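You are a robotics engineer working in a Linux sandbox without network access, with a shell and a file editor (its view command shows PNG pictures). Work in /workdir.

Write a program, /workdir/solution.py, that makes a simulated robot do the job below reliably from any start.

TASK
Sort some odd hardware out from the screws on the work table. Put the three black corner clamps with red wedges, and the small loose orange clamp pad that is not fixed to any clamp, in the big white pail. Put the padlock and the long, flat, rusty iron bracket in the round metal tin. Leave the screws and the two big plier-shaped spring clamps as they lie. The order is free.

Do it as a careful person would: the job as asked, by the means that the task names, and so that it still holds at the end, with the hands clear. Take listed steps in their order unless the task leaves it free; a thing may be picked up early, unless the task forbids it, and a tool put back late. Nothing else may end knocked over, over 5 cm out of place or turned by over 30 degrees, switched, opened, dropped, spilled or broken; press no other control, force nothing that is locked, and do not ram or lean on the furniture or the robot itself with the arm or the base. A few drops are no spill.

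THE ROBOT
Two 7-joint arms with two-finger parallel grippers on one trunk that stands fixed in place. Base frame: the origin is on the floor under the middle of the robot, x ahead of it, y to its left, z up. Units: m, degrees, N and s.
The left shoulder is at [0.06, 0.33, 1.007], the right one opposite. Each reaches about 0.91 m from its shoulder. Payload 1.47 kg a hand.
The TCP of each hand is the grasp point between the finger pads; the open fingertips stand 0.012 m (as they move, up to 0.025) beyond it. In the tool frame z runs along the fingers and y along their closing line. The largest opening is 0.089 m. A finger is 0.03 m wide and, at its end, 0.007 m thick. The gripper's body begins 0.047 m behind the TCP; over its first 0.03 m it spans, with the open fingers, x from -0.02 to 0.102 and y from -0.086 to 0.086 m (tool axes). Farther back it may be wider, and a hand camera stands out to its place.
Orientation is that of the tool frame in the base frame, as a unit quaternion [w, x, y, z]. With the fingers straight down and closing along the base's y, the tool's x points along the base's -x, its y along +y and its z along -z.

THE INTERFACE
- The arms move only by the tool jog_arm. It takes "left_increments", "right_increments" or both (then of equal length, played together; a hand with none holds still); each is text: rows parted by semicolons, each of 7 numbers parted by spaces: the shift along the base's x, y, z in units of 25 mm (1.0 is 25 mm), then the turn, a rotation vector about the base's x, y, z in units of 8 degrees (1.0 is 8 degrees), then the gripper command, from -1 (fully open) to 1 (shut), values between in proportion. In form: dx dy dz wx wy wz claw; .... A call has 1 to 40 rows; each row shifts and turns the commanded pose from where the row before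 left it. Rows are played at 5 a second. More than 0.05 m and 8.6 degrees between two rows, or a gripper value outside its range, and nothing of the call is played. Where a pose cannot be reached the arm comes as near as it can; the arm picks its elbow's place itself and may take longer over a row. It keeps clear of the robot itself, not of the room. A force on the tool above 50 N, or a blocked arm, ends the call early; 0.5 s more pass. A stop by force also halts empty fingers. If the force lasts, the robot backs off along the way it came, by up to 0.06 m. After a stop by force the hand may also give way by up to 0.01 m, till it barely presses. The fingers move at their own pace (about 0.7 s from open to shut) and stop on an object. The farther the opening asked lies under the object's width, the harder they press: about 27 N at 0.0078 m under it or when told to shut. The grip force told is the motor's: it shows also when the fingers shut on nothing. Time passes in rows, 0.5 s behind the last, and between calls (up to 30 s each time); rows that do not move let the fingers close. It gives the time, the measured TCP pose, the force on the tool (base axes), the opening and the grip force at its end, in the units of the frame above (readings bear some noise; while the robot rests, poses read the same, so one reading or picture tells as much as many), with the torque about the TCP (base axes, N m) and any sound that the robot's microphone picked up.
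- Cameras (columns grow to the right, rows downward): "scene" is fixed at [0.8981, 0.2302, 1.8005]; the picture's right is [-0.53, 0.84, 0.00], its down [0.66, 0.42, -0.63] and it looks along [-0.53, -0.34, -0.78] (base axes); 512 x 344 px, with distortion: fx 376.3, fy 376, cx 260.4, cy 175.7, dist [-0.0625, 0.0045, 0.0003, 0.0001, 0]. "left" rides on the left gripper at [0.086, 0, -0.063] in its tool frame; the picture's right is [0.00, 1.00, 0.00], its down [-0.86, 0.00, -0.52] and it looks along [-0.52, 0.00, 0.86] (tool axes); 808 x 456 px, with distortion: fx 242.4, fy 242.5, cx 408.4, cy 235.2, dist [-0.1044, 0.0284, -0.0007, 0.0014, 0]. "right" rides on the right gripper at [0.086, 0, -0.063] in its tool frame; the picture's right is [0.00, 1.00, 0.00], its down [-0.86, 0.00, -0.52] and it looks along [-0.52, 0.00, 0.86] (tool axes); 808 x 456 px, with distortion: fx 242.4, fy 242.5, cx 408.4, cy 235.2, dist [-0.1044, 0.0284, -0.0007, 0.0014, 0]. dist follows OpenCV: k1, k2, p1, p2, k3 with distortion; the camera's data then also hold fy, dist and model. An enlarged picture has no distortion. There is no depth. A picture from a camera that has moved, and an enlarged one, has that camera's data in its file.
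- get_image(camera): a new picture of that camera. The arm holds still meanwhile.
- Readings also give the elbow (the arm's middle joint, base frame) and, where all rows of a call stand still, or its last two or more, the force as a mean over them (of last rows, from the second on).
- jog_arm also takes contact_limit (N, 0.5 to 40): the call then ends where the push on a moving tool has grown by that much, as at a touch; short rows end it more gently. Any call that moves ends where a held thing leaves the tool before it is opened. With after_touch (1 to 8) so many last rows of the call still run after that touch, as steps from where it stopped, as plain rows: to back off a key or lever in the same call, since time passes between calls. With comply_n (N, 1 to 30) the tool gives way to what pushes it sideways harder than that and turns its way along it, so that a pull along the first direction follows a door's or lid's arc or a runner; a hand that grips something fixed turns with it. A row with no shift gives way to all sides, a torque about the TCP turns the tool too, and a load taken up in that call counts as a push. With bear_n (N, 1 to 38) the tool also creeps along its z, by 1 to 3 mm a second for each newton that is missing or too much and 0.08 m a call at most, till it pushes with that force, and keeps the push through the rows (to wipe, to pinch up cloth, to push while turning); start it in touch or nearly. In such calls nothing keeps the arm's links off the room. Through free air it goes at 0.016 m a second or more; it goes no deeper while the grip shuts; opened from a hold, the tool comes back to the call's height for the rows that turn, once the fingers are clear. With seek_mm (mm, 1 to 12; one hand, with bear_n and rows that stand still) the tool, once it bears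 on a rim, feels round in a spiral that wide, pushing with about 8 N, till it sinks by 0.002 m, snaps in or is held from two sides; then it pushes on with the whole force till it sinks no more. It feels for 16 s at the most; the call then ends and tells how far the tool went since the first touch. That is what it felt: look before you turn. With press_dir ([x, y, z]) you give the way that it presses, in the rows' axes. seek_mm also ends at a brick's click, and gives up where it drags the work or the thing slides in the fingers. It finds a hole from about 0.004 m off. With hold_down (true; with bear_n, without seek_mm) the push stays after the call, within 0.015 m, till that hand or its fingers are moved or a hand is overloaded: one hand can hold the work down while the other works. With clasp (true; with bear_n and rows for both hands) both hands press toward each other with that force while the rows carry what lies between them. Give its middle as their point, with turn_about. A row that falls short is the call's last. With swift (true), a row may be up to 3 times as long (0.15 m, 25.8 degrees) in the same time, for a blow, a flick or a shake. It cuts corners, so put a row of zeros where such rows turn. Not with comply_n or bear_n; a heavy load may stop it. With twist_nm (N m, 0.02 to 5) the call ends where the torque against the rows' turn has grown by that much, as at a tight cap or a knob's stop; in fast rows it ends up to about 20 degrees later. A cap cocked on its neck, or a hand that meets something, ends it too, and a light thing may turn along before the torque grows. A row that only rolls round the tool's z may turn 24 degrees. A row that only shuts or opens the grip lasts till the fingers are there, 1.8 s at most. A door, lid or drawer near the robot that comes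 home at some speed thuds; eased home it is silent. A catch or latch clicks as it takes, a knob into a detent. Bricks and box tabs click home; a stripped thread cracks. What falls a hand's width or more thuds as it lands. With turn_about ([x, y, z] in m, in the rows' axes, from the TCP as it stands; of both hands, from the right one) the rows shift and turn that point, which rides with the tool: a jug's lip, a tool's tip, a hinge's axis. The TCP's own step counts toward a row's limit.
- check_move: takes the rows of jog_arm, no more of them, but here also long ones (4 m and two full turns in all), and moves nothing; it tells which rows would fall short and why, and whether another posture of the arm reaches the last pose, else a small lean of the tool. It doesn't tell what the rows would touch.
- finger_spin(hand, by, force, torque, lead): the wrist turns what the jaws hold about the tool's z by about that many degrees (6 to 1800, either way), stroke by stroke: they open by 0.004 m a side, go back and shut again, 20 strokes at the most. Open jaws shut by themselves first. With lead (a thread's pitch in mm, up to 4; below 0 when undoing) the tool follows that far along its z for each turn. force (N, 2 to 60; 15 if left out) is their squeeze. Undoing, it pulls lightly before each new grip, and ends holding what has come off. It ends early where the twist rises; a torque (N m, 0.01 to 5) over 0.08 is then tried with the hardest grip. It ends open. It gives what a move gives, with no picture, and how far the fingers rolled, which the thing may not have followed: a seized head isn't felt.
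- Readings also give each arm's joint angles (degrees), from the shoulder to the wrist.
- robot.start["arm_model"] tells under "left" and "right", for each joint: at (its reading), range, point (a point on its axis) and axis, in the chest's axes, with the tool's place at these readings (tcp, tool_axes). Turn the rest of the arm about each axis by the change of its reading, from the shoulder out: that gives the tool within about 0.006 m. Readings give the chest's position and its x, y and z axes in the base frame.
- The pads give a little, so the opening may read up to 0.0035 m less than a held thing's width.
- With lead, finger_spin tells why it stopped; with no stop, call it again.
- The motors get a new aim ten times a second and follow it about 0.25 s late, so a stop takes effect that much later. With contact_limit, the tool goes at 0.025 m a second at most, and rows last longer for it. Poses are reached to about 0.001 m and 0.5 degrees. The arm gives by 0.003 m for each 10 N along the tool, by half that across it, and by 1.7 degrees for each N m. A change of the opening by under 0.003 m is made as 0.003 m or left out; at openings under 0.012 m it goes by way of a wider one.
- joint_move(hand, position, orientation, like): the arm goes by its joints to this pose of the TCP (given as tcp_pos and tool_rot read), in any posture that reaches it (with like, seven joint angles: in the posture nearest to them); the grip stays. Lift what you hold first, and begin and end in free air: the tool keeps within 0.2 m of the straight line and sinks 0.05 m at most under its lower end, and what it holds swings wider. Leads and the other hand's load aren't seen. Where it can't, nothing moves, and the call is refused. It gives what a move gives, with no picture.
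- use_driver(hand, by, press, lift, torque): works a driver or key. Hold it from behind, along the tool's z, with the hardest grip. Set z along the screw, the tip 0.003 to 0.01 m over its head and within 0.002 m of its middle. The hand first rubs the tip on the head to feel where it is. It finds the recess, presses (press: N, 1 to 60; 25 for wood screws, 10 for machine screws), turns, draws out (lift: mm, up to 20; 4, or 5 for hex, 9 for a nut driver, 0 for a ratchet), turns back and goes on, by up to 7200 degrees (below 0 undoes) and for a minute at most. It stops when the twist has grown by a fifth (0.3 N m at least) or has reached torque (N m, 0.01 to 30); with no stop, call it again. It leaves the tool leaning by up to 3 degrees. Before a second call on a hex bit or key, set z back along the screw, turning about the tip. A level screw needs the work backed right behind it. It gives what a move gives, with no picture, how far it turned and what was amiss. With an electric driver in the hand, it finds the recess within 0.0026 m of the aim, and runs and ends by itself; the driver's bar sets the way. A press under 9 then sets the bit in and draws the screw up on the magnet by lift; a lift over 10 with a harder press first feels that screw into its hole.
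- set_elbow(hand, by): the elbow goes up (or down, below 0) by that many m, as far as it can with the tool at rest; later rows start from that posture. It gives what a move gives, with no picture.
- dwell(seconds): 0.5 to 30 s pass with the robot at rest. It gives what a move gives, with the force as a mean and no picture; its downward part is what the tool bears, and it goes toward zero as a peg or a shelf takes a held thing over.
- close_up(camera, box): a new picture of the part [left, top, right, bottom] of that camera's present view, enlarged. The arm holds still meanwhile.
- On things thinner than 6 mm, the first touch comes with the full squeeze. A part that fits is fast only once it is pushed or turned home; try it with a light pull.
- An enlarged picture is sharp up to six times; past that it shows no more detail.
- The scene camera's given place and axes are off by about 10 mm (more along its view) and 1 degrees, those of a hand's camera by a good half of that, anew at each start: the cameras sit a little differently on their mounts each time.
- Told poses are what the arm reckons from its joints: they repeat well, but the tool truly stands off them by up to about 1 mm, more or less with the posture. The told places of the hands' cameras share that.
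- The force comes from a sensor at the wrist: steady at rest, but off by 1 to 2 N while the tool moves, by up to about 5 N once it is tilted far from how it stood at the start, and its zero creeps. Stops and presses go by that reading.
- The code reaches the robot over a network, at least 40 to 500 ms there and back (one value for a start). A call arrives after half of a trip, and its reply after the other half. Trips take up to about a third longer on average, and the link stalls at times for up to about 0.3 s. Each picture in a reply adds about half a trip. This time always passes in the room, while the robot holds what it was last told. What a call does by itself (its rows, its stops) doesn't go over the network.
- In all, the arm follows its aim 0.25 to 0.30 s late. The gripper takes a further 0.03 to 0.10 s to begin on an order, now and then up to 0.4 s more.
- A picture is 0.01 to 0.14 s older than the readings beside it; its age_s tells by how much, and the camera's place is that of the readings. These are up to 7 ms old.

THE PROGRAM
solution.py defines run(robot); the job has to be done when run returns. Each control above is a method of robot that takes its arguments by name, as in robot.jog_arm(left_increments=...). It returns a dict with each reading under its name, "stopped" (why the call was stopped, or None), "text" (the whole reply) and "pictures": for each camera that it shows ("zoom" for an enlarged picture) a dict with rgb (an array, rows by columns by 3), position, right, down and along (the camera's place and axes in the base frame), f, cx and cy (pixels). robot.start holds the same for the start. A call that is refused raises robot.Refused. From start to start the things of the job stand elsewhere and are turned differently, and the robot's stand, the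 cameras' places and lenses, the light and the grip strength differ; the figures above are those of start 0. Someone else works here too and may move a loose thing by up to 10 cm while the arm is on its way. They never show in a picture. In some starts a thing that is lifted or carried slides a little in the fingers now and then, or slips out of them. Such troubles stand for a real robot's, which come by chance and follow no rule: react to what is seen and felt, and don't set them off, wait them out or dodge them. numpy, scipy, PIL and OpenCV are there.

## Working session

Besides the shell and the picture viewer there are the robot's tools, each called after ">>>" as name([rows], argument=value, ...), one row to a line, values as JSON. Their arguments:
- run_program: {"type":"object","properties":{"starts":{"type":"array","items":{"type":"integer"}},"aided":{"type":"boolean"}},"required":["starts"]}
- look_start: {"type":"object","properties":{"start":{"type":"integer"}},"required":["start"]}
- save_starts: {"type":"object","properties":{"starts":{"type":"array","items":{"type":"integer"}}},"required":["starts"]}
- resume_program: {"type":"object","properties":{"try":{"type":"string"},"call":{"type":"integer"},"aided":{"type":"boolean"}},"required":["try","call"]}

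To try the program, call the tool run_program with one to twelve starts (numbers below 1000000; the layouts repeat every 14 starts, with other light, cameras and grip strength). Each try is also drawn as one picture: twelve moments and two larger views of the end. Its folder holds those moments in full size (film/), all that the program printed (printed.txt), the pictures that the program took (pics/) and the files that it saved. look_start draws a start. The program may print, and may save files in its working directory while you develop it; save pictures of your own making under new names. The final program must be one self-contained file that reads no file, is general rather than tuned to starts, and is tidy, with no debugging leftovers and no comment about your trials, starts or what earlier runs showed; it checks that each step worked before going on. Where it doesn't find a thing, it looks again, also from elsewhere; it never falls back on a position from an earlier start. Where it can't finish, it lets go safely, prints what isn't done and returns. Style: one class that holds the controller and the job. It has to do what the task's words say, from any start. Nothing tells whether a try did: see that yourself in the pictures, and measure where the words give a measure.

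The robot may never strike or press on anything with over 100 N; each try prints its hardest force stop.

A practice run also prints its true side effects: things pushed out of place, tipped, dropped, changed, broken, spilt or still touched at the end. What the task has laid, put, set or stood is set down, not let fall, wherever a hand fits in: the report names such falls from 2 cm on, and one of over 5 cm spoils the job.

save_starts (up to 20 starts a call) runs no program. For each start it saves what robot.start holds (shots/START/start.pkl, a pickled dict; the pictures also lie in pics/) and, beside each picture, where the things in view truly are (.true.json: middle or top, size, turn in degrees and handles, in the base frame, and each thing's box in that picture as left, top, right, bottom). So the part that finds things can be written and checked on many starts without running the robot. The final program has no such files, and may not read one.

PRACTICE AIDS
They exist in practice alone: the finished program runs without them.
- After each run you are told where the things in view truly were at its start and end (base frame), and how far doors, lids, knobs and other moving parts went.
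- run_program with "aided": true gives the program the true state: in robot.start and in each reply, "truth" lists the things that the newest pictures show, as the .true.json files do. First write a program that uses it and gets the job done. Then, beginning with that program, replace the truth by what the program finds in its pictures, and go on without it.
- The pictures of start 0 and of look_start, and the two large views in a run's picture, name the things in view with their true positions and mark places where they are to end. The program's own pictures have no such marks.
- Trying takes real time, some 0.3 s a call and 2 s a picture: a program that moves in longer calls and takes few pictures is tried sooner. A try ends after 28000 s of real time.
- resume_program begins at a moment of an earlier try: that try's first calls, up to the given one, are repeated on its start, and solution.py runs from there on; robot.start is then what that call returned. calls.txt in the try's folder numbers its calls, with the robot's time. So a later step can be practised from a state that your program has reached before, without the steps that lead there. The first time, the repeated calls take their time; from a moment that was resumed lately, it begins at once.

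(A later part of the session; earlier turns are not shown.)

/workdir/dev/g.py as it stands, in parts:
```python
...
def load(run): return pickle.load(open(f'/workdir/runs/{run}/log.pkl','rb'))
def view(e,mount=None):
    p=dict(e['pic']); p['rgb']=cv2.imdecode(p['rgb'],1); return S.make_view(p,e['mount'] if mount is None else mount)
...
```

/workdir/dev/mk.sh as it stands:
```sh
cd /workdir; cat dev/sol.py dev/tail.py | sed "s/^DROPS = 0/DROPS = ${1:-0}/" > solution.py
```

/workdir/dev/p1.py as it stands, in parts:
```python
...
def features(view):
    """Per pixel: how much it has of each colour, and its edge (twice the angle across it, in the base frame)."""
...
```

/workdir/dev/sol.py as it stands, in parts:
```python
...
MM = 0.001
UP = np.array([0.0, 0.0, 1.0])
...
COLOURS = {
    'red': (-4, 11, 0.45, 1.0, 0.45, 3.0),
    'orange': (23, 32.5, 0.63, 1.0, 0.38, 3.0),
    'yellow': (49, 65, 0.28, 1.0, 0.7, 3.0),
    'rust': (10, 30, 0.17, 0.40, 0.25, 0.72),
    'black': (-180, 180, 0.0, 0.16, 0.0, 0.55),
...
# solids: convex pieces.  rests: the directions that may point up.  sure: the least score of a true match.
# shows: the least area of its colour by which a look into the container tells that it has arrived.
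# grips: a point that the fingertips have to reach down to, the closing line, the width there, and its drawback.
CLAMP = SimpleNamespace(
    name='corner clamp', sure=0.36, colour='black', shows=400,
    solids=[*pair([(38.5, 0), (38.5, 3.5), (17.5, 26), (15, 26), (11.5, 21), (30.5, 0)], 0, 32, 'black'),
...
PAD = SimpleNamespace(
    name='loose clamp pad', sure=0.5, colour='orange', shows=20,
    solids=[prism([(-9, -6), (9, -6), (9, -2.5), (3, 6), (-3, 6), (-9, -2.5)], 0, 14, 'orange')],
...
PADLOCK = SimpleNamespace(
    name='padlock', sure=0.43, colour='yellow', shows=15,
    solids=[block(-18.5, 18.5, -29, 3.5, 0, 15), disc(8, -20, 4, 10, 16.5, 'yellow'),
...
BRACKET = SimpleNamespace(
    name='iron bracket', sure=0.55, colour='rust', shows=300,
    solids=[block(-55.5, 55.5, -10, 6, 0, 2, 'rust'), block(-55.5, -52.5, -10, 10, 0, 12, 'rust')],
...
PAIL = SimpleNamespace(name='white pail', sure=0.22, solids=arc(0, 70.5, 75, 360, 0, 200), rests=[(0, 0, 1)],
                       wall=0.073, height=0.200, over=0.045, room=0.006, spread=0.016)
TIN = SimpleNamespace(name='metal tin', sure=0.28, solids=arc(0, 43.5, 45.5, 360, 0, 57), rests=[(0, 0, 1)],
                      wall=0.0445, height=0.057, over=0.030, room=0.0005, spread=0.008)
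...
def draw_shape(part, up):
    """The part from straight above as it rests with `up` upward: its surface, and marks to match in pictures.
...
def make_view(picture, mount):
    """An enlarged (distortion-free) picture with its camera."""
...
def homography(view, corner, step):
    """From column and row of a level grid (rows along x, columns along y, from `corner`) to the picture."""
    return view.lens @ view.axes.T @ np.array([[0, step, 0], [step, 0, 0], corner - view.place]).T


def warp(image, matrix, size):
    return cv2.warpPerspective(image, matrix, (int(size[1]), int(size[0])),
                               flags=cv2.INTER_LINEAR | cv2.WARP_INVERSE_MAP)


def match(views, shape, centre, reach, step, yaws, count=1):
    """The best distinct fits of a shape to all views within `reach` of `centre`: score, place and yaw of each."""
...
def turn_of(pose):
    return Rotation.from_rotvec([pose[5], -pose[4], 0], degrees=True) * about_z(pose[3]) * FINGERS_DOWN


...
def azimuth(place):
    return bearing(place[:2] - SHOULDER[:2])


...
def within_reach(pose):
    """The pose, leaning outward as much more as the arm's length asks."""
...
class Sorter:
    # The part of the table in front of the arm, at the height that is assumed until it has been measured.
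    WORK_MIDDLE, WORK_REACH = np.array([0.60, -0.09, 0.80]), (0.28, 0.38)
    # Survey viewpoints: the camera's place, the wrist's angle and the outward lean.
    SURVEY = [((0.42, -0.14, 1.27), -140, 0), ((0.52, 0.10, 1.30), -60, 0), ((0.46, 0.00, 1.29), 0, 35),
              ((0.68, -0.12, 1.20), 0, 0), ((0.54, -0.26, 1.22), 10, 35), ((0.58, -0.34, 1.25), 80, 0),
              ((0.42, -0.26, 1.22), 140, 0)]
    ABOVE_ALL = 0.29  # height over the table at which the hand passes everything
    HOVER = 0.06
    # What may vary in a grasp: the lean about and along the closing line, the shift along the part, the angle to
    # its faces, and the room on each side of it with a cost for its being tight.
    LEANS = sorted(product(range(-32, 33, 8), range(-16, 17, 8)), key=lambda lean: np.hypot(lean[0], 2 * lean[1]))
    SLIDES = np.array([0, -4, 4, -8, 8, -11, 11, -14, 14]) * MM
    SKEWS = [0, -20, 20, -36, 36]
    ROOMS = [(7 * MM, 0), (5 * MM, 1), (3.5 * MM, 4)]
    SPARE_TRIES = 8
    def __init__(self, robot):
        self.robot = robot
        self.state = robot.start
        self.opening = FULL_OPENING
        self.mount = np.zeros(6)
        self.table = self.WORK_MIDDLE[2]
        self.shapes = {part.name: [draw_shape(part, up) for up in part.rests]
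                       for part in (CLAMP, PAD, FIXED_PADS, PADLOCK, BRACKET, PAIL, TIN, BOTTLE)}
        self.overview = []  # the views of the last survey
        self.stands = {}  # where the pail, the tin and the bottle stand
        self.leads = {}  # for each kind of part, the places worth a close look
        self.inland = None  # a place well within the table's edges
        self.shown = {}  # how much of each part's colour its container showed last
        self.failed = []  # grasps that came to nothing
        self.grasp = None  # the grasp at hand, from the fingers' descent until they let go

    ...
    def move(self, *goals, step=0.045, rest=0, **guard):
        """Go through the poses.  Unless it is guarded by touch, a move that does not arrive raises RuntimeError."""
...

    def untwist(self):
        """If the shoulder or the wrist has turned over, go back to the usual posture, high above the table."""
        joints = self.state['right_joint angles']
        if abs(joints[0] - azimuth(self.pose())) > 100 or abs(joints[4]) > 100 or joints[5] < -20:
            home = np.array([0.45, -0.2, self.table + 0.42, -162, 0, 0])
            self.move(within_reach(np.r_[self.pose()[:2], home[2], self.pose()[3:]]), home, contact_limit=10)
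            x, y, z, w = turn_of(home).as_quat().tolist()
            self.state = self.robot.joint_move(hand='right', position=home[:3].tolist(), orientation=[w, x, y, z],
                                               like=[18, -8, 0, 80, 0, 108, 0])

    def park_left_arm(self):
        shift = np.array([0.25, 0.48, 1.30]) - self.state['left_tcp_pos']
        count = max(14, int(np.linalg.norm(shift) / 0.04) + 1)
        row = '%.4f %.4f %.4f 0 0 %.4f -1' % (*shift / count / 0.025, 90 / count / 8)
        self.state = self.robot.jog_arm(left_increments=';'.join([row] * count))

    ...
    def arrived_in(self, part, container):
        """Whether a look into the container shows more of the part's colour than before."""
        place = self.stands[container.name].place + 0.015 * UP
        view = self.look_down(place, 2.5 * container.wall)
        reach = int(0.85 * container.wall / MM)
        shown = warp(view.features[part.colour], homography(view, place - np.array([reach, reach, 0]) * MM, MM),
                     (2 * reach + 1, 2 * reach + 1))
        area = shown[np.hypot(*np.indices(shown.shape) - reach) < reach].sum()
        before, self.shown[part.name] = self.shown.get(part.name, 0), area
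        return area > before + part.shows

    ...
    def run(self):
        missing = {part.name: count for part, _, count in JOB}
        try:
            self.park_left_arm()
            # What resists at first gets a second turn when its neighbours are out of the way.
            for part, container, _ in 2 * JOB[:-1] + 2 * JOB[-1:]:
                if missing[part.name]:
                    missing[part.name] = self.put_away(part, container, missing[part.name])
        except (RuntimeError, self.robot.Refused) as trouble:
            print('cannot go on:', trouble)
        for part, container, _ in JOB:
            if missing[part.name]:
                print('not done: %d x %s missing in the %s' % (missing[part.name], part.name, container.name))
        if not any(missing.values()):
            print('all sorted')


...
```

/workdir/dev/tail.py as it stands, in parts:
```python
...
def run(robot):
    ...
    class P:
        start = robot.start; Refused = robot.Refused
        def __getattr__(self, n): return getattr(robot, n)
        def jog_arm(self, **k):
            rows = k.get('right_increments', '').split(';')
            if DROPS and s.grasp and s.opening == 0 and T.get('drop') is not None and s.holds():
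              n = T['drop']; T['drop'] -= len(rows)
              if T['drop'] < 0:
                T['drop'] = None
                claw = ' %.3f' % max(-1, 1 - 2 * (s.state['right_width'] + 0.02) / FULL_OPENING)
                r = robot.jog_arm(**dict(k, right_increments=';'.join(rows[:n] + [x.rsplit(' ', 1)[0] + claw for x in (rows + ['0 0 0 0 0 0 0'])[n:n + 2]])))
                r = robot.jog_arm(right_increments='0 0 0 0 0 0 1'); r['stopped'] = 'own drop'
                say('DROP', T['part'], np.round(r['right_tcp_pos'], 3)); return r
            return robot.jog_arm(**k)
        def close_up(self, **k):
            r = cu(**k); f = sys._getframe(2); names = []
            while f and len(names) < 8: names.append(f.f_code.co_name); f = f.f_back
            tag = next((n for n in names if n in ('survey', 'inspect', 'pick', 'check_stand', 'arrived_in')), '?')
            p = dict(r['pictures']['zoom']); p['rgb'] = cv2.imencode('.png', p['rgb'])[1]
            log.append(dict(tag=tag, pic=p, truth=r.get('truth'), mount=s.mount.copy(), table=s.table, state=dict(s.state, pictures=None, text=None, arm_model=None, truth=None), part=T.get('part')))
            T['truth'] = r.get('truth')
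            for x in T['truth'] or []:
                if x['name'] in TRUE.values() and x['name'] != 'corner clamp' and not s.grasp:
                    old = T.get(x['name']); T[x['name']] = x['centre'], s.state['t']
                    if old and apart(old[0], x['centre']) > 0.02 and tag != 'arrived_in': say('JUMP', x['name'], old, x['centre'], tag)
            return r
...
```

View /workdir/runs/019_start101/film.png

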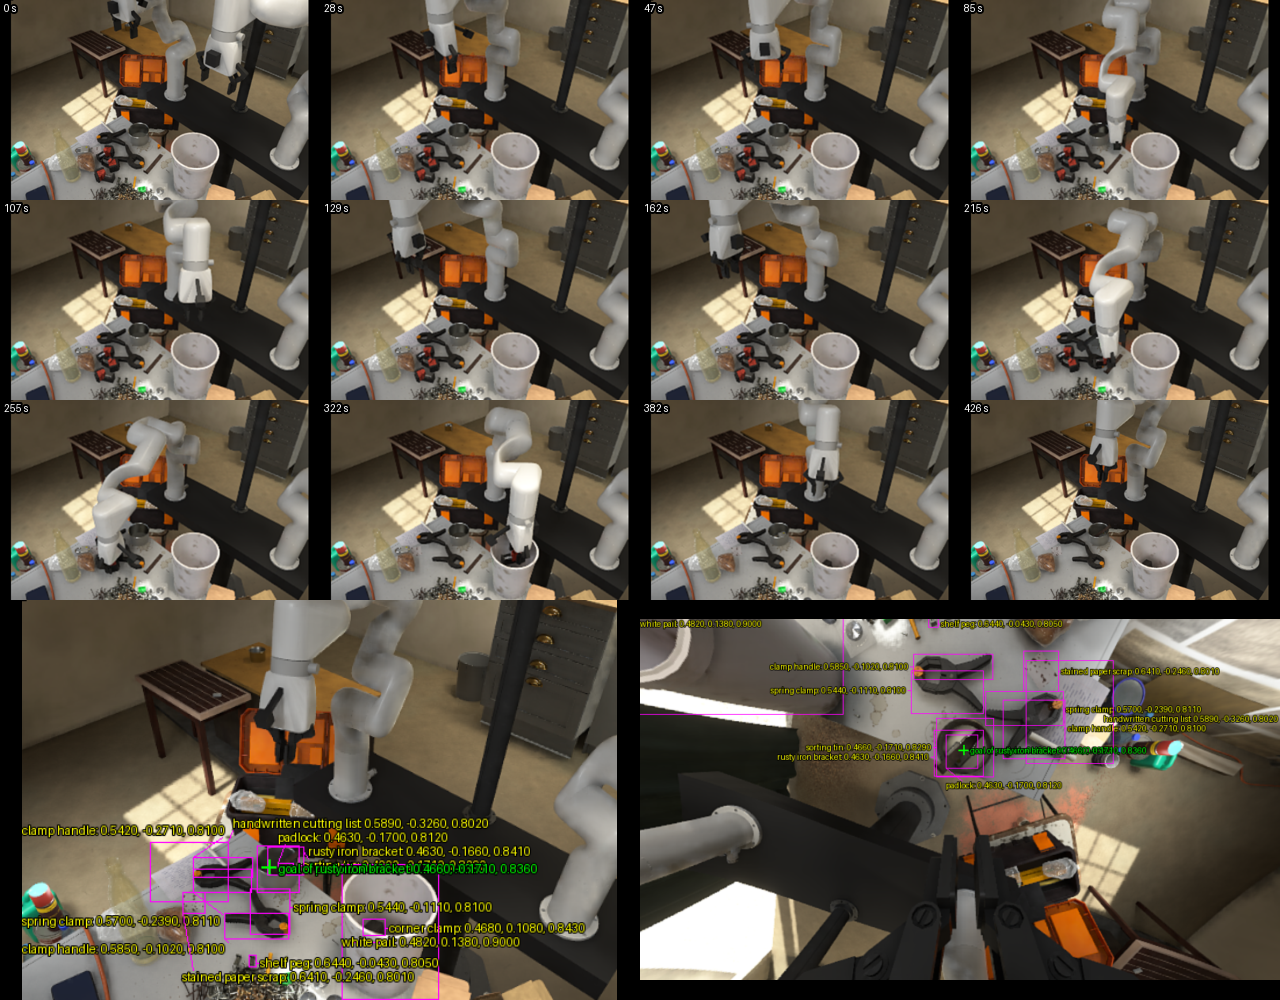

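```bash
cd /workdir; cat > dev/mont.py <<'E'
import sys,glob,cv2,numpy as np,os
run,a,b=sys.argv[1],int(sys.argv[2]),int(sys.argv[3]); W=int(sys.argv[4]) if len(sys.argv)>4 else 256
fs=[f for f in sorted(glob.glob(f'runs/{run}/pics/*_zoom.png')) if a<=int(os.path.basename(f)[:3])<=b]
ims=[]
for f in fs:
    im=cv2.resize(cv2.imread(f),(W,W*456//808),interpolation=cv2.INTER_AREA); cv2.putText(im,os.path.basename(f)[:3],(3,14),0,0.5,(0,255,255),2); ims.append(im)
n=1280//W
while len(ims)%n: ims.append(ims[0]*0)
cv2.imwrite('pics/mont.png',np.vstack([np.hstack(ims[i:i+n]) for i in range(0,len(ims),n)]))
E
python3 dev/mont.py 019_start102 98 160
```

```text
(no output)
```

View /workdir/pics/mont.png

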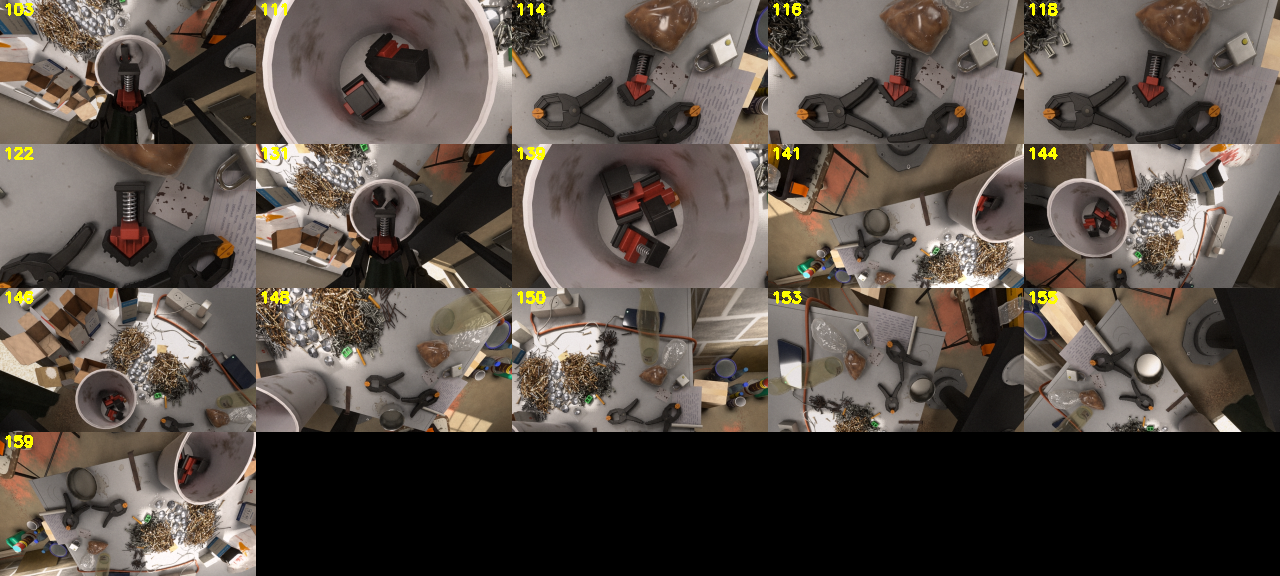

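```bash
cd /workdir; python3 dev/mont.py 019_start100 18 100; cp pics/mont.png pics/mont_a.png; python3 dev/mont.py 019_start101 24 100; python3 -c "
import cv2,numpy as np
cv2.imwrite('pics/mont.png',np.vstack([cv2.imread('pics/mont_a.png'),cv2.imread('pics/mont.png')]))"
```

```text
(no output)
```

View /workdir/pics/mont.png

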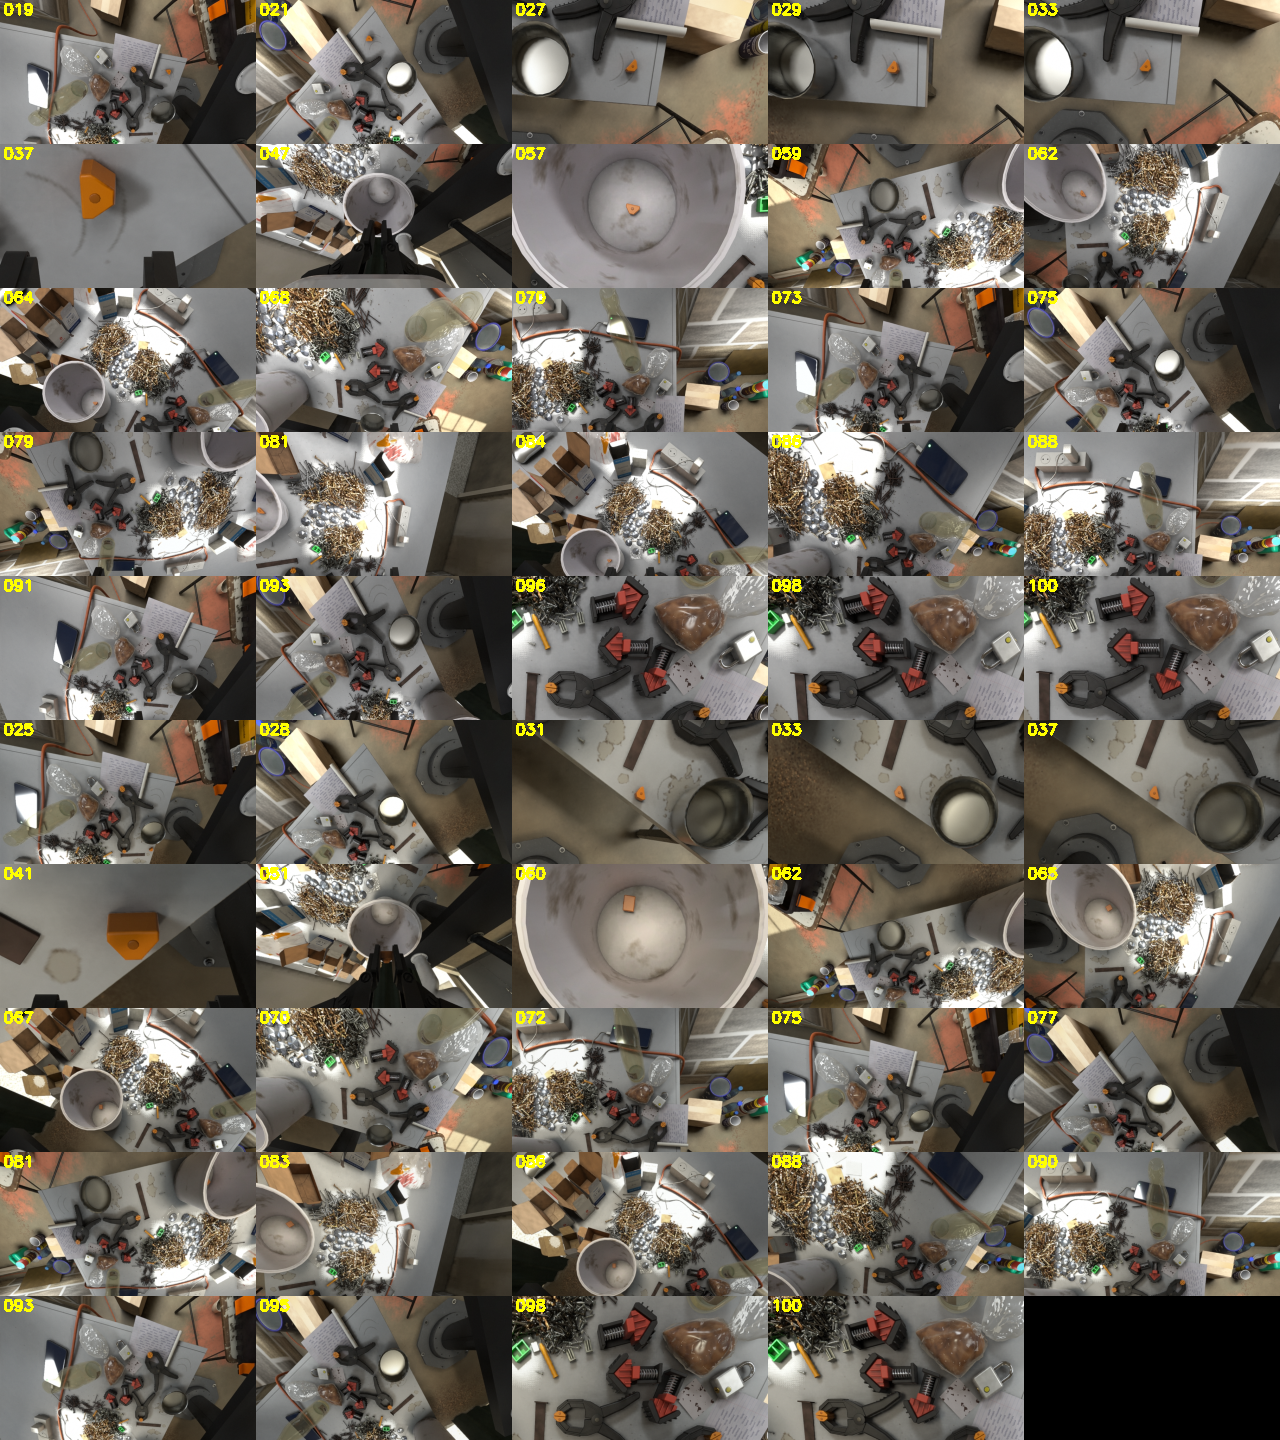

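```bash
cd /workdir; cat > dev/e9.py <<'E'
import sys,glob,json,cv2,numpy as np,pickle
sys.path.insert(0,'dev'); import sol
def hsv(rgb0):
    rgb = cv2.GaussianBlur(rgb0.astype('f4'), (0, 0), 0.7)
    _, s, v = cv2.split(cv2.cvtColor(rgb, cv2.COLOR_RGB2HSV))
    g = (s < 0.15) & (v > 60) & (v < 235)
    m=np.median(rgb[g][::7], 0); rgb/=m
    return cv2.cvtColor(rgb, cv2.COLOR_RGB2HSV),m
L=[(f,cv2.imread(f)[...,::-1]) for f in ['runs/019_start100/pics/057_zoom.png','runs/019_start101/pics/060_zoom.png','runs/019_start103/pics/054_zoom.png']]
for f in sorted(glob.glob('runs/01[3-8]*/log.pkl')):
    l=[e for e in pickle.load(open(f,'rb')) if e['tag']=='arrived_in' and e['part']=='loose clamp pad']
    if l: L.append((f,cv2.imdecode(l[-1]['pic']['rgb'],1)))
for f,im in L:
    h,m=hsv(im); c=h[120:340,290:520]
    k=(c[...,1]>0.4)&(c[...,0]>5)&(c[...,0]<45)
    o=c[~cv2.dilate(k.astype('u1'),np.ones((15,15))).astype(bool)]
    print(f[5:20],m.round(),k.sum(),k.any() and np.percentile(c[k],[15,50,85],axis=0).T.round(2).tolist(),'rest sat',np.percentile(o[:,1],[99,100]).round(2))
E
python3 dev/e9.py
```

```text
019_start100/pi [135. 130. 130.] 1011 [[25.61, 27.02, 27.36], [0.51, 0.53, 0.56], [1.32, 1.61, 1.64]] rest sat [0.08 0.14]
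019_start101/pi [138. 130. 125.] 1048 [[25.93, 27.47, 27.92], [0.46, 0.46, 0.54], [1.08, 1.32, 1.38]] rest sat [0.12 0.19]
019_start103/pi [106.  98.  95.] 1392 [[26.06, 27.1, 28.09], [0.61, 0.72, 0.8], [0.83, 1.13, 1.34]] rest sat [0.08 0.12]
013_start0/log. [157. 157. 172.] 850 [[26.11, 27.22, 27.79], [0.54, 0.57, 0.6], [1.12, 1.29, 1.34]] rest sat [0.08 0.09]
013_start1/log. [86. 80. 77.] 1645 [[24.92, 26.09, 26.99], [0.49, 0.5, 0.57], [1.1, 1.37, 1.49]] rest sat [0.1  0.25]
013_start2/log. [123. 117. 113.] 1511 [[27.13, 27.73, 27.98], [0.54, 0.56, 0.59], [1.51, 1.77, 1.8]] rest sat [0.08 0.12]
014_start3/log. [125. 126. 133.] 1055 [[24.45, 25.62, 26.42], [0.43, 0.44, 0.51], [1.09, 1.32, 1.45]] rest sat [0.07 0.16]
014_start4/log. [129. 125. 127.] 1201 [[26.86, 30.07, 31.32], [0.59, 0.83, 0.87], [1.05, 1.2, 1.38]] rest sat [0.06 0.11]
014_start7/log. [122. 117. 118.] 1061 [[27.11, 28.23, 28.79], [0.52, 0.55, 0.58], [1.41, 1.75, 1.78]] rest sat [0.04 0.08]
016_start2/log. [109. 103. 100.] 995 [[25.67, 26.52, 26.99], [0.54, 0.55, 0.6], [1.19, 1.51, 1.58]] rest sat [0.09 0.12]
016_start4/log. [129. 125. 127.] 309 [[25.27, 26.86, 27.53], [0.55, 0.6, 0.63], [1.14, 1.3, 1.34]] rest sat [0.06 0.09]
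016_start5/log. [124. 119. 122.] 1055 [[26.75, 27.39, 27.7], [0.52, 0.53, 0.57], [1.38, 1.68, 1.71]] rest sat [0.05 0.1 ]
016_start6/log. [139. 129. 133.] 1234 [[24.31, 27.49, 29.07], [0.42, 0.71, 0.81], [0.84, 1.17, 1.24]] rest sat [0.05 0.13]
017_start11/log [150. 138. 135.] 659 [[25.77, 27.34, 28.7], [0.48, 0.76, 0.87], [0.69, 0.87, 1.15]] rest sat [0.11 0.14]
017_start9/log. [115. 110. 110.] 1423 [[26.8, 27.99, 29.12], [0.58, 0.72, 0.8], [0.97, 1.21, 1.48]] rest sat [0.06 0.17]
018_start1/log. [105.  98.  95.] 1416 [[24.76, 27.65, 29.28], [0.59, 0.8, 0.86], [0.66, 0.76, 1.11]] rest sat [0.08 0.13]
018_start13/log [117. 107. 105.] 905 [[26.2, 27.61, 28.08], [0.54, 0.56, 0.58], [1.38, 1.69, 1.71]] rest sat [0.05 0.1 ]
```

```bash
cd /workdir; cat runs/019_start102/pics/139_zoom.json | head -c 900; echo; cat > dev/e10.py <<'E'
import sys,glob,json,cv2,numpy as np,pickle,os
sys.path.insert(0,'dev'); import sol
from sol import *
COLOURS['pale']=(20,34,0.38,1.0,0.4,3.0)
def areas(p,part,table=0.80):
    v=make_view(p,np.zeros(6))
    c=PAIL if part in('corner clamp','loose clamp pad') else TIN
    ray=v.axes@np.linalg.inv(v.lens)@[404,228,1]; centre=v.place+ray*(table-v.place[2])/ray[2]
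    f=match([v],SH[c.name],centre,0.03,MM,[0])[0]
    place=f.place+0.015*UP; reach=int(0.85*c.wall/MM); out={}
    for k in ('black','red','orange','pale','yellow','rust'):
        s=warp(v.features[k],homography(v,place-np.array([reach,reach,0])*MM,MM),(2*reach+1,2*reach+1))
        out[k]=int(s[np.hypot(*np.indices(s.shape)-reach)<reach].sum())
    return out
SH={c.name:draw_shape(c,(0,0,1)) for c in (PAIL,TIN)}
for f in sorted(glob.glob('runs/01[3467]*/log.pkl')):
    o=[]
    for e in pickle.load(open(f,'rb')):
        if e['tag']=='arrived_in':
            p=dict(e['pic']); p['rgb']=cv2.imdecode(p['rgb'],1); a=areas(p,e['part'],e['table'])
            o.append({'corner clamp':'C%(black)d+%(red)d(p%(pale)d)','loose clamp pad':'P%(orange)d/%(pale)d b%(black)d','padlock':'L%(yellow)d r%(rust)d','iron bracket':'B%(rust)d'}[e['part']]%a)
    print(f[5:16],*o)
for r,ns in {102:(111,139),100:(57,),101:(60,)}.items():
    for n in ns:
        p=json.load(open(f'runs/019_start{r}/pics/{n:03d}_zoom.json')); p['rgb']=cv2.imread(f'runs/019_start{r}/pics/{n:03d}_zoom.png')[...,::-1].copy()
        print(r,n,areas(p,'corner clamp'))
E
python3 dev/e10.py
```

```text
{"position": [0.4696, 0.084, 1.1802], "right": [0.7131, -0.7011, 0.0003], "down": [-0.6741, -0.6855, 0.275], "along": [-0.1925, -0.1963, -0.9615], "f": 843.2, "cx": 407.9, "cy": 476.8, "age_s": 0.041}
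013_start0/ P50/193 b13 L42 r2 B1151 C2456+451(p185) C4412+1507(p183) C6222+1401(p97)
013_start1/ P29/260 b150 L39 r37 B921 C3333+127(p220) C4965+1267(p210) C5999+2135(p23)
013_start2/ P51/252 b33 B821 C1497+816(p230) C3377+1579(p159) C5272+2202(p152)
014_start3/ P8/168 b59 C2258+33(p159) C3817+1036(p0) C5103+2032(p4) L37 r19 B983
014_start4/ P163/199 b35 C1895+964(p187) C4542+1256(p137) L32 r127 B1104
014_start7/ P29/178 b22 C2330+835(p259) C4865+690(p150) C7351+1165(p90) L41 r52 B902
016_start2/ P35/173 b31 C1880+916(p169) C3415+1247(p207) C4809+2065(p0) L35 r14 B968
016_start4/ P81/170 b56 C1712+669(p164) C2828+1454(p163) C4733+2206(p160) L30 r106 B922
016_start5/ P17/173 b43 C2191+834(p199) C5121+907(p191) C6839+1936(p208) L41 r43 B921
016_start6/ P136/240 b40 C2261+432(p224) C4581+1459(p223) C5808+2226(p144) L37 r96 B1121
017_start10 C2154+832(p1) C4242+926(p4) L0 r17 L1 r36
017_start11 P166/270 b279 C3599+127(p264) C5958+1200(p16) B910
017_start8/ C3722+124(p0) C6192+229(p0) C5419+1241(p0) L41 r13 B920
017_start9/ P180/246 b73 C2864+132(p132) C4726+883(p214)
102 111 {'black': 5151, 'red': 614, 'orange': 0, 'pale': 0, 'yellow': 0, 'rust': 690}
102 139 {'black': 4783, 'red': 2575, 'orange': 81, 'pale': 186, 'yellow': 0, 'rust': 928}
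100 57 {'black': 69, 'red': 0, 'orange': 12, 'pale': 171, 'yellow': 0, 'rust': 8}
101 60 {'black': 116, 'red': 0, 'orange': 11, 'pale': 268, 'yellow': 0, 'rust': 77}
```

```bash
cd /workdir; cp dev/sol.py dev/sol_v17.py; python3 - <<'E'
s=open('dev/sol.py').read()
def R(a,b):
    global s
    assert s.count(a)==1,a
    s=s.replace(a,b)
R("""    'yellow': (49,""","""    'pale orange': (20, 34, 0.38, 1.0, 0.4, 3.0),
    'yellow': (49,""")
R("# shows: the least area of its colour by which a look into the container tells that it has arrived.",
  "# shows: the least area (square mm) of its colours by which a look into the container tells that it has arrived.")
R("colour='black', shows=400","colours=['black', 'red'], shows=400")
R("colour='orange', shows=20","colours=['pale orange'], shows=60")
R("colour='yellow', shows=15","colours=['yellow'], shows=15")
R("colour='rust', shows=300","colours=['rust'], shows=300")
R("# how much of each part's colour its","# how much of each part's colours its")
R('''shows more of the part's colour than before."""''','''shows more of the part's colours than before."""''')
R("""        shown = warp(view.features[part.colour], homography(view, place - np.array([reach, reach, 0]) * MM, MM),
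                     (2 * reach + 1, 2 * reach + 1))
""","""        shown = warp(sum(view.features[colour] for colour in part.colours),
                     homography(view, place - np.array([reach, reach, 0]) * MM, MM), (2 * reach + 1, 2 * reach + 1))
""")
a=s.index("    def untwist(self):"); b=s.index("    def park_left_arm")
s=s[:a]+'''    def go_home(self):
        """Go by the joints to the usual posture, high above the table."""
        x, y, z, w = turn_of(self.HOME).as_quat().tolist()
        try:
            self.state = self.robot.joint_move(hand='right', position=self.HOME[:3].tolist(),
                                               orientation=[w, x, y, z], like=self.HOME_JOINTS)
        except self.robot.Refused as trouble:
            print('the arm keeps its posture:', trouble)

    def untwist(self):
        """If the shoulder or the wrist has turned over, go back to the usual posture."""
        joints, pose = self.state['right_joint angles'], self.pose()
        if abs(joints[0] - azimuth(pose)) > 100 or abs(joints[4]) > 100 or joints[5] < -20:
            self.move(within_reach(np.r_[pose[:2], self.HOME[2], pose[3:]]), self.HOME, contact_limit=10)
            self.go_home()

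'''+s[b:]
R("""    ABOVE_ALL = 0.29""","""    HOME, HOME_JOINTS = np.array([0.45, -0.2, 1.22, -162, 0, 0]), [18, -8, 0, 80, 0, 108, 0]
    ABOVE_ALL = 0.29""")
R("""            self.park_left_arm()
""","""            self.park_left_arm()
            self.go_home()
""")
open('dev/sol.py','w').write(s)
E
awk 'length>120' dev/sol.py; grep -h "survey table" runs/01[3-8]*/detail.txt | awk '{print $4}' | sort -n | sed -n '1p;$p'; grep -n -E "DROP|plan|located|fingers|pad:" runs/018_start3/detail.txt | head -24 | cut -c1-170; sed -n 34,52p runs/018_start3/calls.txt | tr '\n' ';'; cat dev/mk.sh
```

```text
0.7990
0.8005
2:58 located ['0.82 r0 (0.438,-0.074,47) e(-1.5,-0.5,-1,t0)']
3:58 plan cost 1.3 w 18 open 32 [0.442, -0.077, 0.829, -223.0, 0.0, 0.0] tip 4
5:70 fingers 0 0.018 z 0.8293 [-0.2, 0.1, 0.2] [30, 10, 3, 130, -1, 40, 77]
6:71 DROP loose clamp pad [ 0.534 -0.006  0.905]
8:loose clamp pad: own drop
9:75 fingers 0.01 0.01 z 0.9047 [-0.7, -0.3, 0.4] [32, 23, 3, 97, -1, 60, 90]
11:92 located None
13:134 located ['0.78 r1 (0.525,-0.099,332) e(-2.0,-0.5,0,t90)']
14:134 plan cost 43.4 w 18 open 25 [0.521, -0.107, 0.828, -118.0, 0.0, 0.0] tip 2
17:loose clamp pad: the fingers met something on the way down
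18:163 located ['0.79 r1 (0.525,-0.099,332) e(-2.0,-0.5,0,t90)']
19:163 plan cost 52.7 w 18 open 28 [0.521, -0.107, 0.828, -118.0, 0.0, 0.0] tip 2
22:loose clamp pad: the fingers met something on the way down
23:192 located ['0.80 r1 (0.525,-0.099,332) e(-2.0,-0.5,0,t90)']
24:192 plan cost 40.2 w 14 open 21 [0.517, -0.091, 0.83, -208.0, -3.756, -7.064] tip 5
27:loose clamp pad: the fingers met something on the way down
28:221 located ['0.81 r1 (0.525,-0.099,332) e(-2.0,-0.5,0,t90)']
29:221 plan cost 62.5 w 14 open 21 [0.517, -0.091, 0.83, -208.0, -3.756, -7.064] tip 5
32:loose clamp pad: the fingers met something on the way down
33:252 located ['0.80 r1 (0.525,-0.099,332) e(-2.0,-0.5,0,t90)']
34:252 plan cost 63.4 w 18 open 28 [0.521, -0.107, 0.828, -118.0, 0.0, 0.0] tip 2
37:loose clamp pad: the fingers met something on the way down
38:280 located ['0.81 r1 (0.525,-0.099,332) e(-2.0,-0.5,0,t90)']
39:280 plan cost 55.0 w 14 open 21 [0.517, -0.091, 0.83, -208.0, -3.756, -7.064] tip 5
34 83.4 s jog_arm;35 87.4 s jog_arm;36 87.4 s close_up;37 90.0 s jog_arm;38 90.0 s close_up;39 92.1 s jog_arm;40 92.2 s close_up;41 98.3 s jog_arm;42 98.4 s close_up;43 101.9 s jog_arm;44 102.0 s close_up;45 105.5 s jog_arm;46 105.6 s close_up;47 108.5 s jog_arm;48 108.5 s close_up;49 111.3 s jog_arm;50 111.4 s close_up;51 115.8 s jog_arm;52 115.8 s close_up;cd /workdir; cat dev/sol.py dev/tail.py | sed "s/^DROPS = 0/DROPS = ${1:-0}/" > solution.py
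```

```bash
cd /workdir; python3 - <<'E'
s=open('dev/tail.py').read()
s=s.replace("        start = robot.start; Refused","        start = robot.start if 'right' in (robot.start.get('pictures') or {}) else dict(robot.start, pictures=robot.get_image(camera='right')['pictures']); Refused")
open('dev/tail.py','w').write(s)
E
bash dev/mk.sh; python3 -c "import ast;ast.parse(open('solution.py').read())"
```

```text
(no output)
```

>>> resume_program(try="018_start3", call=41, aided=true)

```text
start 3: the program ran to its end; ended at 649 s after 274 calls; force stops 0; side effects: none; picture: runs/021_start3/film.png
truly, at the start (base frame, m): padlock middle [0.686, -0.288, 0.809], turned -128.0 degrees; sorting tin middle [0.467, -0.17, 0.829], turned -90.0 degrees; corner clamp middle [0.627, -0.195, 0.817], turned 178.0 degrees; white pail middle [0.482, 0.14, 0.9], turned -90.0 degrees; corner clamp middle [0.644, -0.138, 0.817], turned 108.0 degrees; corner clamp middle [0.694, -0.109, 0.817], turned -60.0 degrees; orange clamp pad middle [0.439, -0.073, 0.807], turned 48.0 degrees; rusty iron bracket middle [0.513, -0.029, 0.806], turned -168.0 degrees
truly, at the end (base frame, m): padlock middle [0.462, -0.172, 0.812], turned -111.0 degrees; sorting tin middle [0.465, -0.172, 0.829], turned -89.0 degrees; corner clamp middle [0.454, 0.164, 0.864], turned 27.0 degrees; white pail middle [0.48, 0.141, 0.9], turned -90.0 degrees; corner clamp middle [0.497, 0.129, 0.866], turned -21.0 degrees; corner clamp middle [0.493, 0.138, 0.821], turned 175.0 degrees; rusty iron bracket middle [0.461, -0.168, 0.841], turned -28.0 degrees; clamp handle middle [0.542, -0.271, 0.81], turned to -0.0 degrees (shut 0.0, open 46.0); spring clamp middle [0.57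, -0.239, 0.811], turned -41.0 degrees; spring clamp middle [0.545, -0.109, 0.81], turned 101.0 degrees; clamp handle middle [0.586, -0.101, 0.81], turned to -0.0 degrees (shut 0.0, open 46.0); handwritten cutting list middle [0.59, -0.326, 0.802], its own corners [[0.538, -0.273, 0.814], [0.532, -0.373, 0.814], [0.667, -0.38, 0.799], [0.673, -0.281, 0.8]], 91% lying open; stained paper scrap middle [0.641, -0.246, 0.801], its own corners [[0.635, -0.215, 0.801], [0.611, -0.258, 0.8], [0.646, -0.278, 0.8], [0.67, -0.234, 0.8]], 100% lying open; shelf peg middle [0.644, -0.043, 0.805], turned -140.0 degrees; 50 mm yellow wall plug middle [0.627, -0.013, 0.804], turned -138.0 degrees; red clamp wedge middle [0.506, 0.125, 0.862], slid to -0.0 (shut 0.0, open 0.02)
truly, parts that move: tuck tab turns from 5 (shut) to 100 (open) degrees: 68 at the start, 68 to 68 on the way, 68 at the end; tuck tab turns from 5 (shut) to 100 (open) degrees: 72 at the start, 72 to 72 on the way, 72 at the end; green door curtain turns from -1 (shut) to 80 (open) degrees: 0.7 at the start, 0.7 to 0.7 on the way, 0.7 at the end; red clamp wedge slides from 0 (shut) to 20 (open) mm: -0 at the start, -0 to -0 on the way, -0 at the end; clamp handle turns from 0 (shut) to 46 (open) degrees: -0 at the start, -0 to -0 on the way, -0 at the end; clamp handle turns from 0 (shut) to 46 (open) degrees: -0 at the start, -0 to -0 on the way, -0 at the end; tuck tab turns from 5 (shut) to 100 (open) degrees: 68 at the start, 68 to 70 on the way, 70 at the end; tuck tab turns from 5 (shut) to 100 (open) degrees: 70 at the start, 70 to 70 on the way, 70 at the end
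171 touch at +12.9 [-0.8, -0.1, 0.5] , as far along as the tool got
loose clamp pad: the fingers met something on the way down
200 touch at +17.1 [-1.0, -0.4, 1.5] , as far along as the tool got
loose clamp pad: the fingers met something on the way down
loose clamp pad: it is no longer where it was seen
253 touch at +22.8 [-0.8, -0.5, 0.5] , as far along as the tool got
loose clamp pad: the fingers met something on the way down
287 MOVE [0.557, 0.002, 0.902, -209.735, 0.0, 0.0] [0.546, -0.036, 0.902, -194.947, -3.217, -0.734] [32, 24, -1, 95, 2, 64, 45] 0.0 ['g', 'carry', 'travel']
loose clamp pad: stopped in row 5 (right hand): the held thing left the tool; the commanded pose is now the measured one
299 JUMP orange clamp pad ([0.527, -0.099, 0.806], 277.9) [0.517, 0.022, 0.806] inspect
373 MOVE [0.697, -0.115, 0.906, -60.43, 4.124, -7.047] [0.696, -0.114, 0.905, -60.43, 3.992, -7.5] [24, 44, -5, 64, -5, 71, -97] 0.0084 ['put_away', 'fetch', 'pick']
corner clamp: stopped in row 4 (right hand): the held thing left the tool; the commanded pose is now the measured one
377 touch at +35.8 [-0.2, -0.8, 0.8] , as far along as the tool got
500 MOVE [0.643, -0.138, 0.899, -163.091, -0.306, -0.277] [0.643, -0.138, 0.9, -163.091, -0.193, -0.26] [50, 40, -45, 84, 28, 69, -15] 0.0444 ['put_away', 'fetch', 'pick']
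corner clamp: stopped in row 4 (right hand): the held thing left the tool; the commanded pose is now the measured one
504 touch at +42.0 [-0.3, -0.9, 0.7] , as far along as the tool got
all sorted
```

```bash
cd /workdir; ls runs | tail -3; cut -c1-190 runs/021_start3/detail.txt | grep -v -E "hover|stand|carried"
```

```text
019_start102
019_start103
021_start3
130 survey table 0.7992 [-2.7 -0.1 -2.2 10.5  4.7  4.3] ['0.45 r0 (0.480,0.138,0) e(-2.0,-2.0,90,t0)', '0.62 r0 (0.466,-0.170,0) e(-1.0,-0.0,90,t0)', '0.37 r0 (0.780,-0.200,0)']
160 located ['0.81 r1 (0.525,-0.099,152) e(-2.0,-0.5,-180,t90)']
160 plan cost 27.4 w 18 open 28 [0.518, -0.112, 0.822, -118.0, 0.0, 0.0] tip -2
171 touch at +12.9 [-0.8, -0.1, 0.5] , as far along as the tool got
189 located ['0.81 r1 (0.525,-0.099,152) e(-2.0,-0.5,-180,t90)']
189 plan cost 27.6 w 14 open 21 [0.514, -0.09, 0.829, -208.0, -3.756, -7.064] tip 5
200 touch at +17.1 [-1.0, -0.4, 1.5] , as far along as the tool got
219 located ['0.81 r1 (0.525,-0.099,153) e(-2.0,-0.5,-179,t90)']
219 plan cost 22.1 w 14 open 36 [0.521, -0.1, 0.83, -171.0, -7.902, -1.251] tip 6
243 located ['0.81 r1 (0.525,-0.099,152) e(-2.0,-0.5,-180,t90)']
243 plan cost 28.6 w 18 open 28 [0.522, -0.106, 0.822, -118.0, 0.0, 0.0] tip -2
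253 touch at +22.8 [-0.8, -0.5, 0.5] , as far along as the tool got
271 located ['0.82 r1 (0.525,-0.099,153) e(-2.0,-0.5,-179,t90)']
271 plan cost 21.5 w 14 open 36 [0.521, -0.1, 0.83, -171.0, -7.902, -1.251] tip 6
283 fingers 0 0.0144 z 0.8326 [-1.0, 0.4, 4.6] [25, 23, 1, 108, 3, 56, 15]
287 MOVE [0.557, 0.002, 0.902, -209.735, 0.0, 0.0] [0.546, -0.036, 0.902, -194.947, -3.217, -0.734] [32, 24, -1, 95, 2, 64, 45] 0.0 ['g', 'carry', 'travel']
288 fingers 0.01 0.01 z 0.9016 [-0.8, -0.3, 0.2] [32, 24, -1, 95, 2, 64, 45]
299 JUMP orange clamp pad ([0.527, -0.099, 0.806], 277.9) [0.517, 0.022, 0.806] inspect
312 located ['0.85 r1 (0.515,0.022,133) e(-1.7,-0.3,1,t90)']
312 plan cost 5.4 w 14 open 28 [0.52, 0.017, 0.829, -227.0, -10.912, 11.702] tip 5
328 fingers 0 0.0139 z 0.8293 [-0.6, -0.4, 0.6] [36, 32, -6, 97, 22, 57, 66]
343 fingers 0.03 0.03 z 0.9714 [-1.0, -0.5, 0.3] [52, 31, -5, 75, 3, 73, 82]
349 arrived True 215 [([0.463, 0.143, 0.81], 90)]
349 == loose clamp pad 0
357 located ['0.65 r0 (0.643,-0.139,107) e(-1.2,-0.8,-1,t0)', '0.64 r0 (0.692,-0.109,300) e(-2.2,-0.3,0,t0)', '0.60 r0 (0.625,-0.195,179) e(-1.7,-0.3,1,t0)']
357 plan cost 2.4 w 52 open 66 [0.7, -0.123, 0.832, -60.0, 4.0, -6.928] tip 11
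372 fingers 0 0.052 z 0.8325 [-0.3, -0.6, 0.1] [24, 48, -6, 70, -5, 61, -97]
373 MOVE [0.697, -0.115, 0.906, -60.43, 4.124, -7.047] [0.696, -0.114, 0.905, -60.43, 3.992, -7.5] [24, 44, -5, 64, -5, 71, -97] 0.0084 ['put_away', 'fetch', 'pick']
377 touch at +35.8 [-0.2, -0.8, 0.8] , as far along as the tool got
378 fingers 0.01 0.01 z 0.8689 [-0.2, -0.6, 1.7] [24, 46, -4, 67, -5, 66, -97]
397 located ['0.66 r0 (0.643,-0.139,108) e(-1.3,-0.6,0,t0)', '0.65 r0 (0.699,-0.109,295) e(-1.3,-0.6,0,t0)', '0.60 r0 (0.626,-0.196,178) e(-1.3,-0.6,0,t0)']
397 plan cost 1.3 w 24 open 38 [0.691, -0.092, 0.827, -65.0, 0.0, 0.0] tip 3
411 fingers 0 0.026 z 0.8277 [-0.6, -0.6, 0.4] [23, 50, -4, 66, 3, 64, -96]
431 fingers 0.042 0.042 z 0.9739 [-0.6, -0.4, 0.1] [64, 34, -24, 72, 14, 75, 48]
437 arrived True 1885 [([0.627, -0.195, 0.817], 0), ([0.644, -0.138, 0.817], 0), ([0.485, 0.143, 0.821], 0)]
445 located ['0.65 r0 (0.643,-0.139,107) e(-1.3,-0.6,-1,t0)', '0.60 r0 (0.626,-0.196,177) e(-1.3,-0.6,-1,t0)']
445 plan cost 3.8 w 52 open 62 [0.611, -0.195, 0.841, -183.0, 0.0, 0.0] tip 19
457 fingers 0 0.052 z 0.8409 [-0.9, -0.8, 0.1] [45, 32, -37, 102, 23, 53, 2]
472 fingers 0.068 0.0676 z 0.9849 [-0.7, -0.4, 0.3] [74, 35, -37, 72, 21, 77, 68]
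478 arrived True 4417 [([0.454, 0.165, 0.865], 113), ([0.644, -0.138, 0.817], 0), ([0.491, 0.139, 0.821], 0)]
486 located ['0.67 r0 (0.643,-0.139,107) e(-1.3,-0.6,-1,t0)']
486 plan cost 2.0 w 76 open 89 [0.643, -0.139, 0.824, -163.0, 0.0, 0.0] tip 8
499 fingers 0 0.076 z 0.8246 [-0.8, -0.7, 0.3] [49, 45, -41, 88, 32, 60, -17]
500 MOVE [0.643, -0.138, 0.899, -163.091, -0.306, -0.277] [0.643, -0.138, 0.9, -163.091, -0.193, -0.26] [50, 40, -45, 84, 28, 69, -15] 0.0444 ['put_away', 'fetch', 'pick']
504 touch at +42.0 [-0.3, -0.9, 0.7] , as far along as the tool got
505 fingers 0.01 0.01 z 0.8672 [-0.2, -0.8, 1.7] [50, 42, -43, 86, 30, 65, -16]
523 located ['0.67 r0 (0.642,-0.133,111) e(-1.8,-0.6,0,t0)']
523 plan cost 2.0 w 76 open 89 [0.642, -0.133, 0.824, -159.0, 0.0, 0.0] tip 8
536 fingers 0 0.076 z 0.8245 [-1.1, -0.4, 0.0] [45, 42, -35, 88, 27, 58, -18]
551 fingers 0.092 0.0888 z 0.9743 [-0.8, -0.6, 0.1] [77, 40, -47, 70, 29, 81, 73]
558 arrived True 6557 [([0.454, 0.164, 0.864], 116), ([0.497, 0.129, 0.866], 37), ([0.493, 0.138, 0.821], 0)]
558 == corner clamp 0
570 located ['0.70 r0 (0.684,-0.288,230) e(-1.5,0.5,-2,t0)']
570 plan cost 14.7 w 38 open 45 [0.688, -0.29, 0.828, -220.0, -6.128, 5.142] tip 5
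582 fingers 0 0.0379 z 0.8280 [-0.9, -0.4, 0.4] [30, 54, -47, 72, 42, 77, 22]
594 fingers 0.046 0.0464 z 0.8383 [-0.4, -0.2, 0.4] [86, 12, -65, 134, 16, 42, 32]
602 arrived True 39 [([0.462, -0.172, 0.812], 0)]
602 == padlock 0
613 located ['0.87 r0 (0.512,-0.030,192) e(-1.0,-0.5,0,t0)']
613 plan cost 0.4 w 3 open 17 [0.565, -0.018, 0.829, -258.0, 0.0, 0.0] tip 5
628 fingers 0 0.0019 z 0.8283 [-0.4, -0.2, 0.4] [49, 34, -21, 95, 14, 53, 101]
642 fingers 0.01 0.01 z 0.8975 [-0.4, -0.3, 0.7] [20, 18, -10, 109, 26, 88, -61]
649 arrived True 931 [([0.461, -0.168, 0.841], 33)]
649 == iron bracket 0
```

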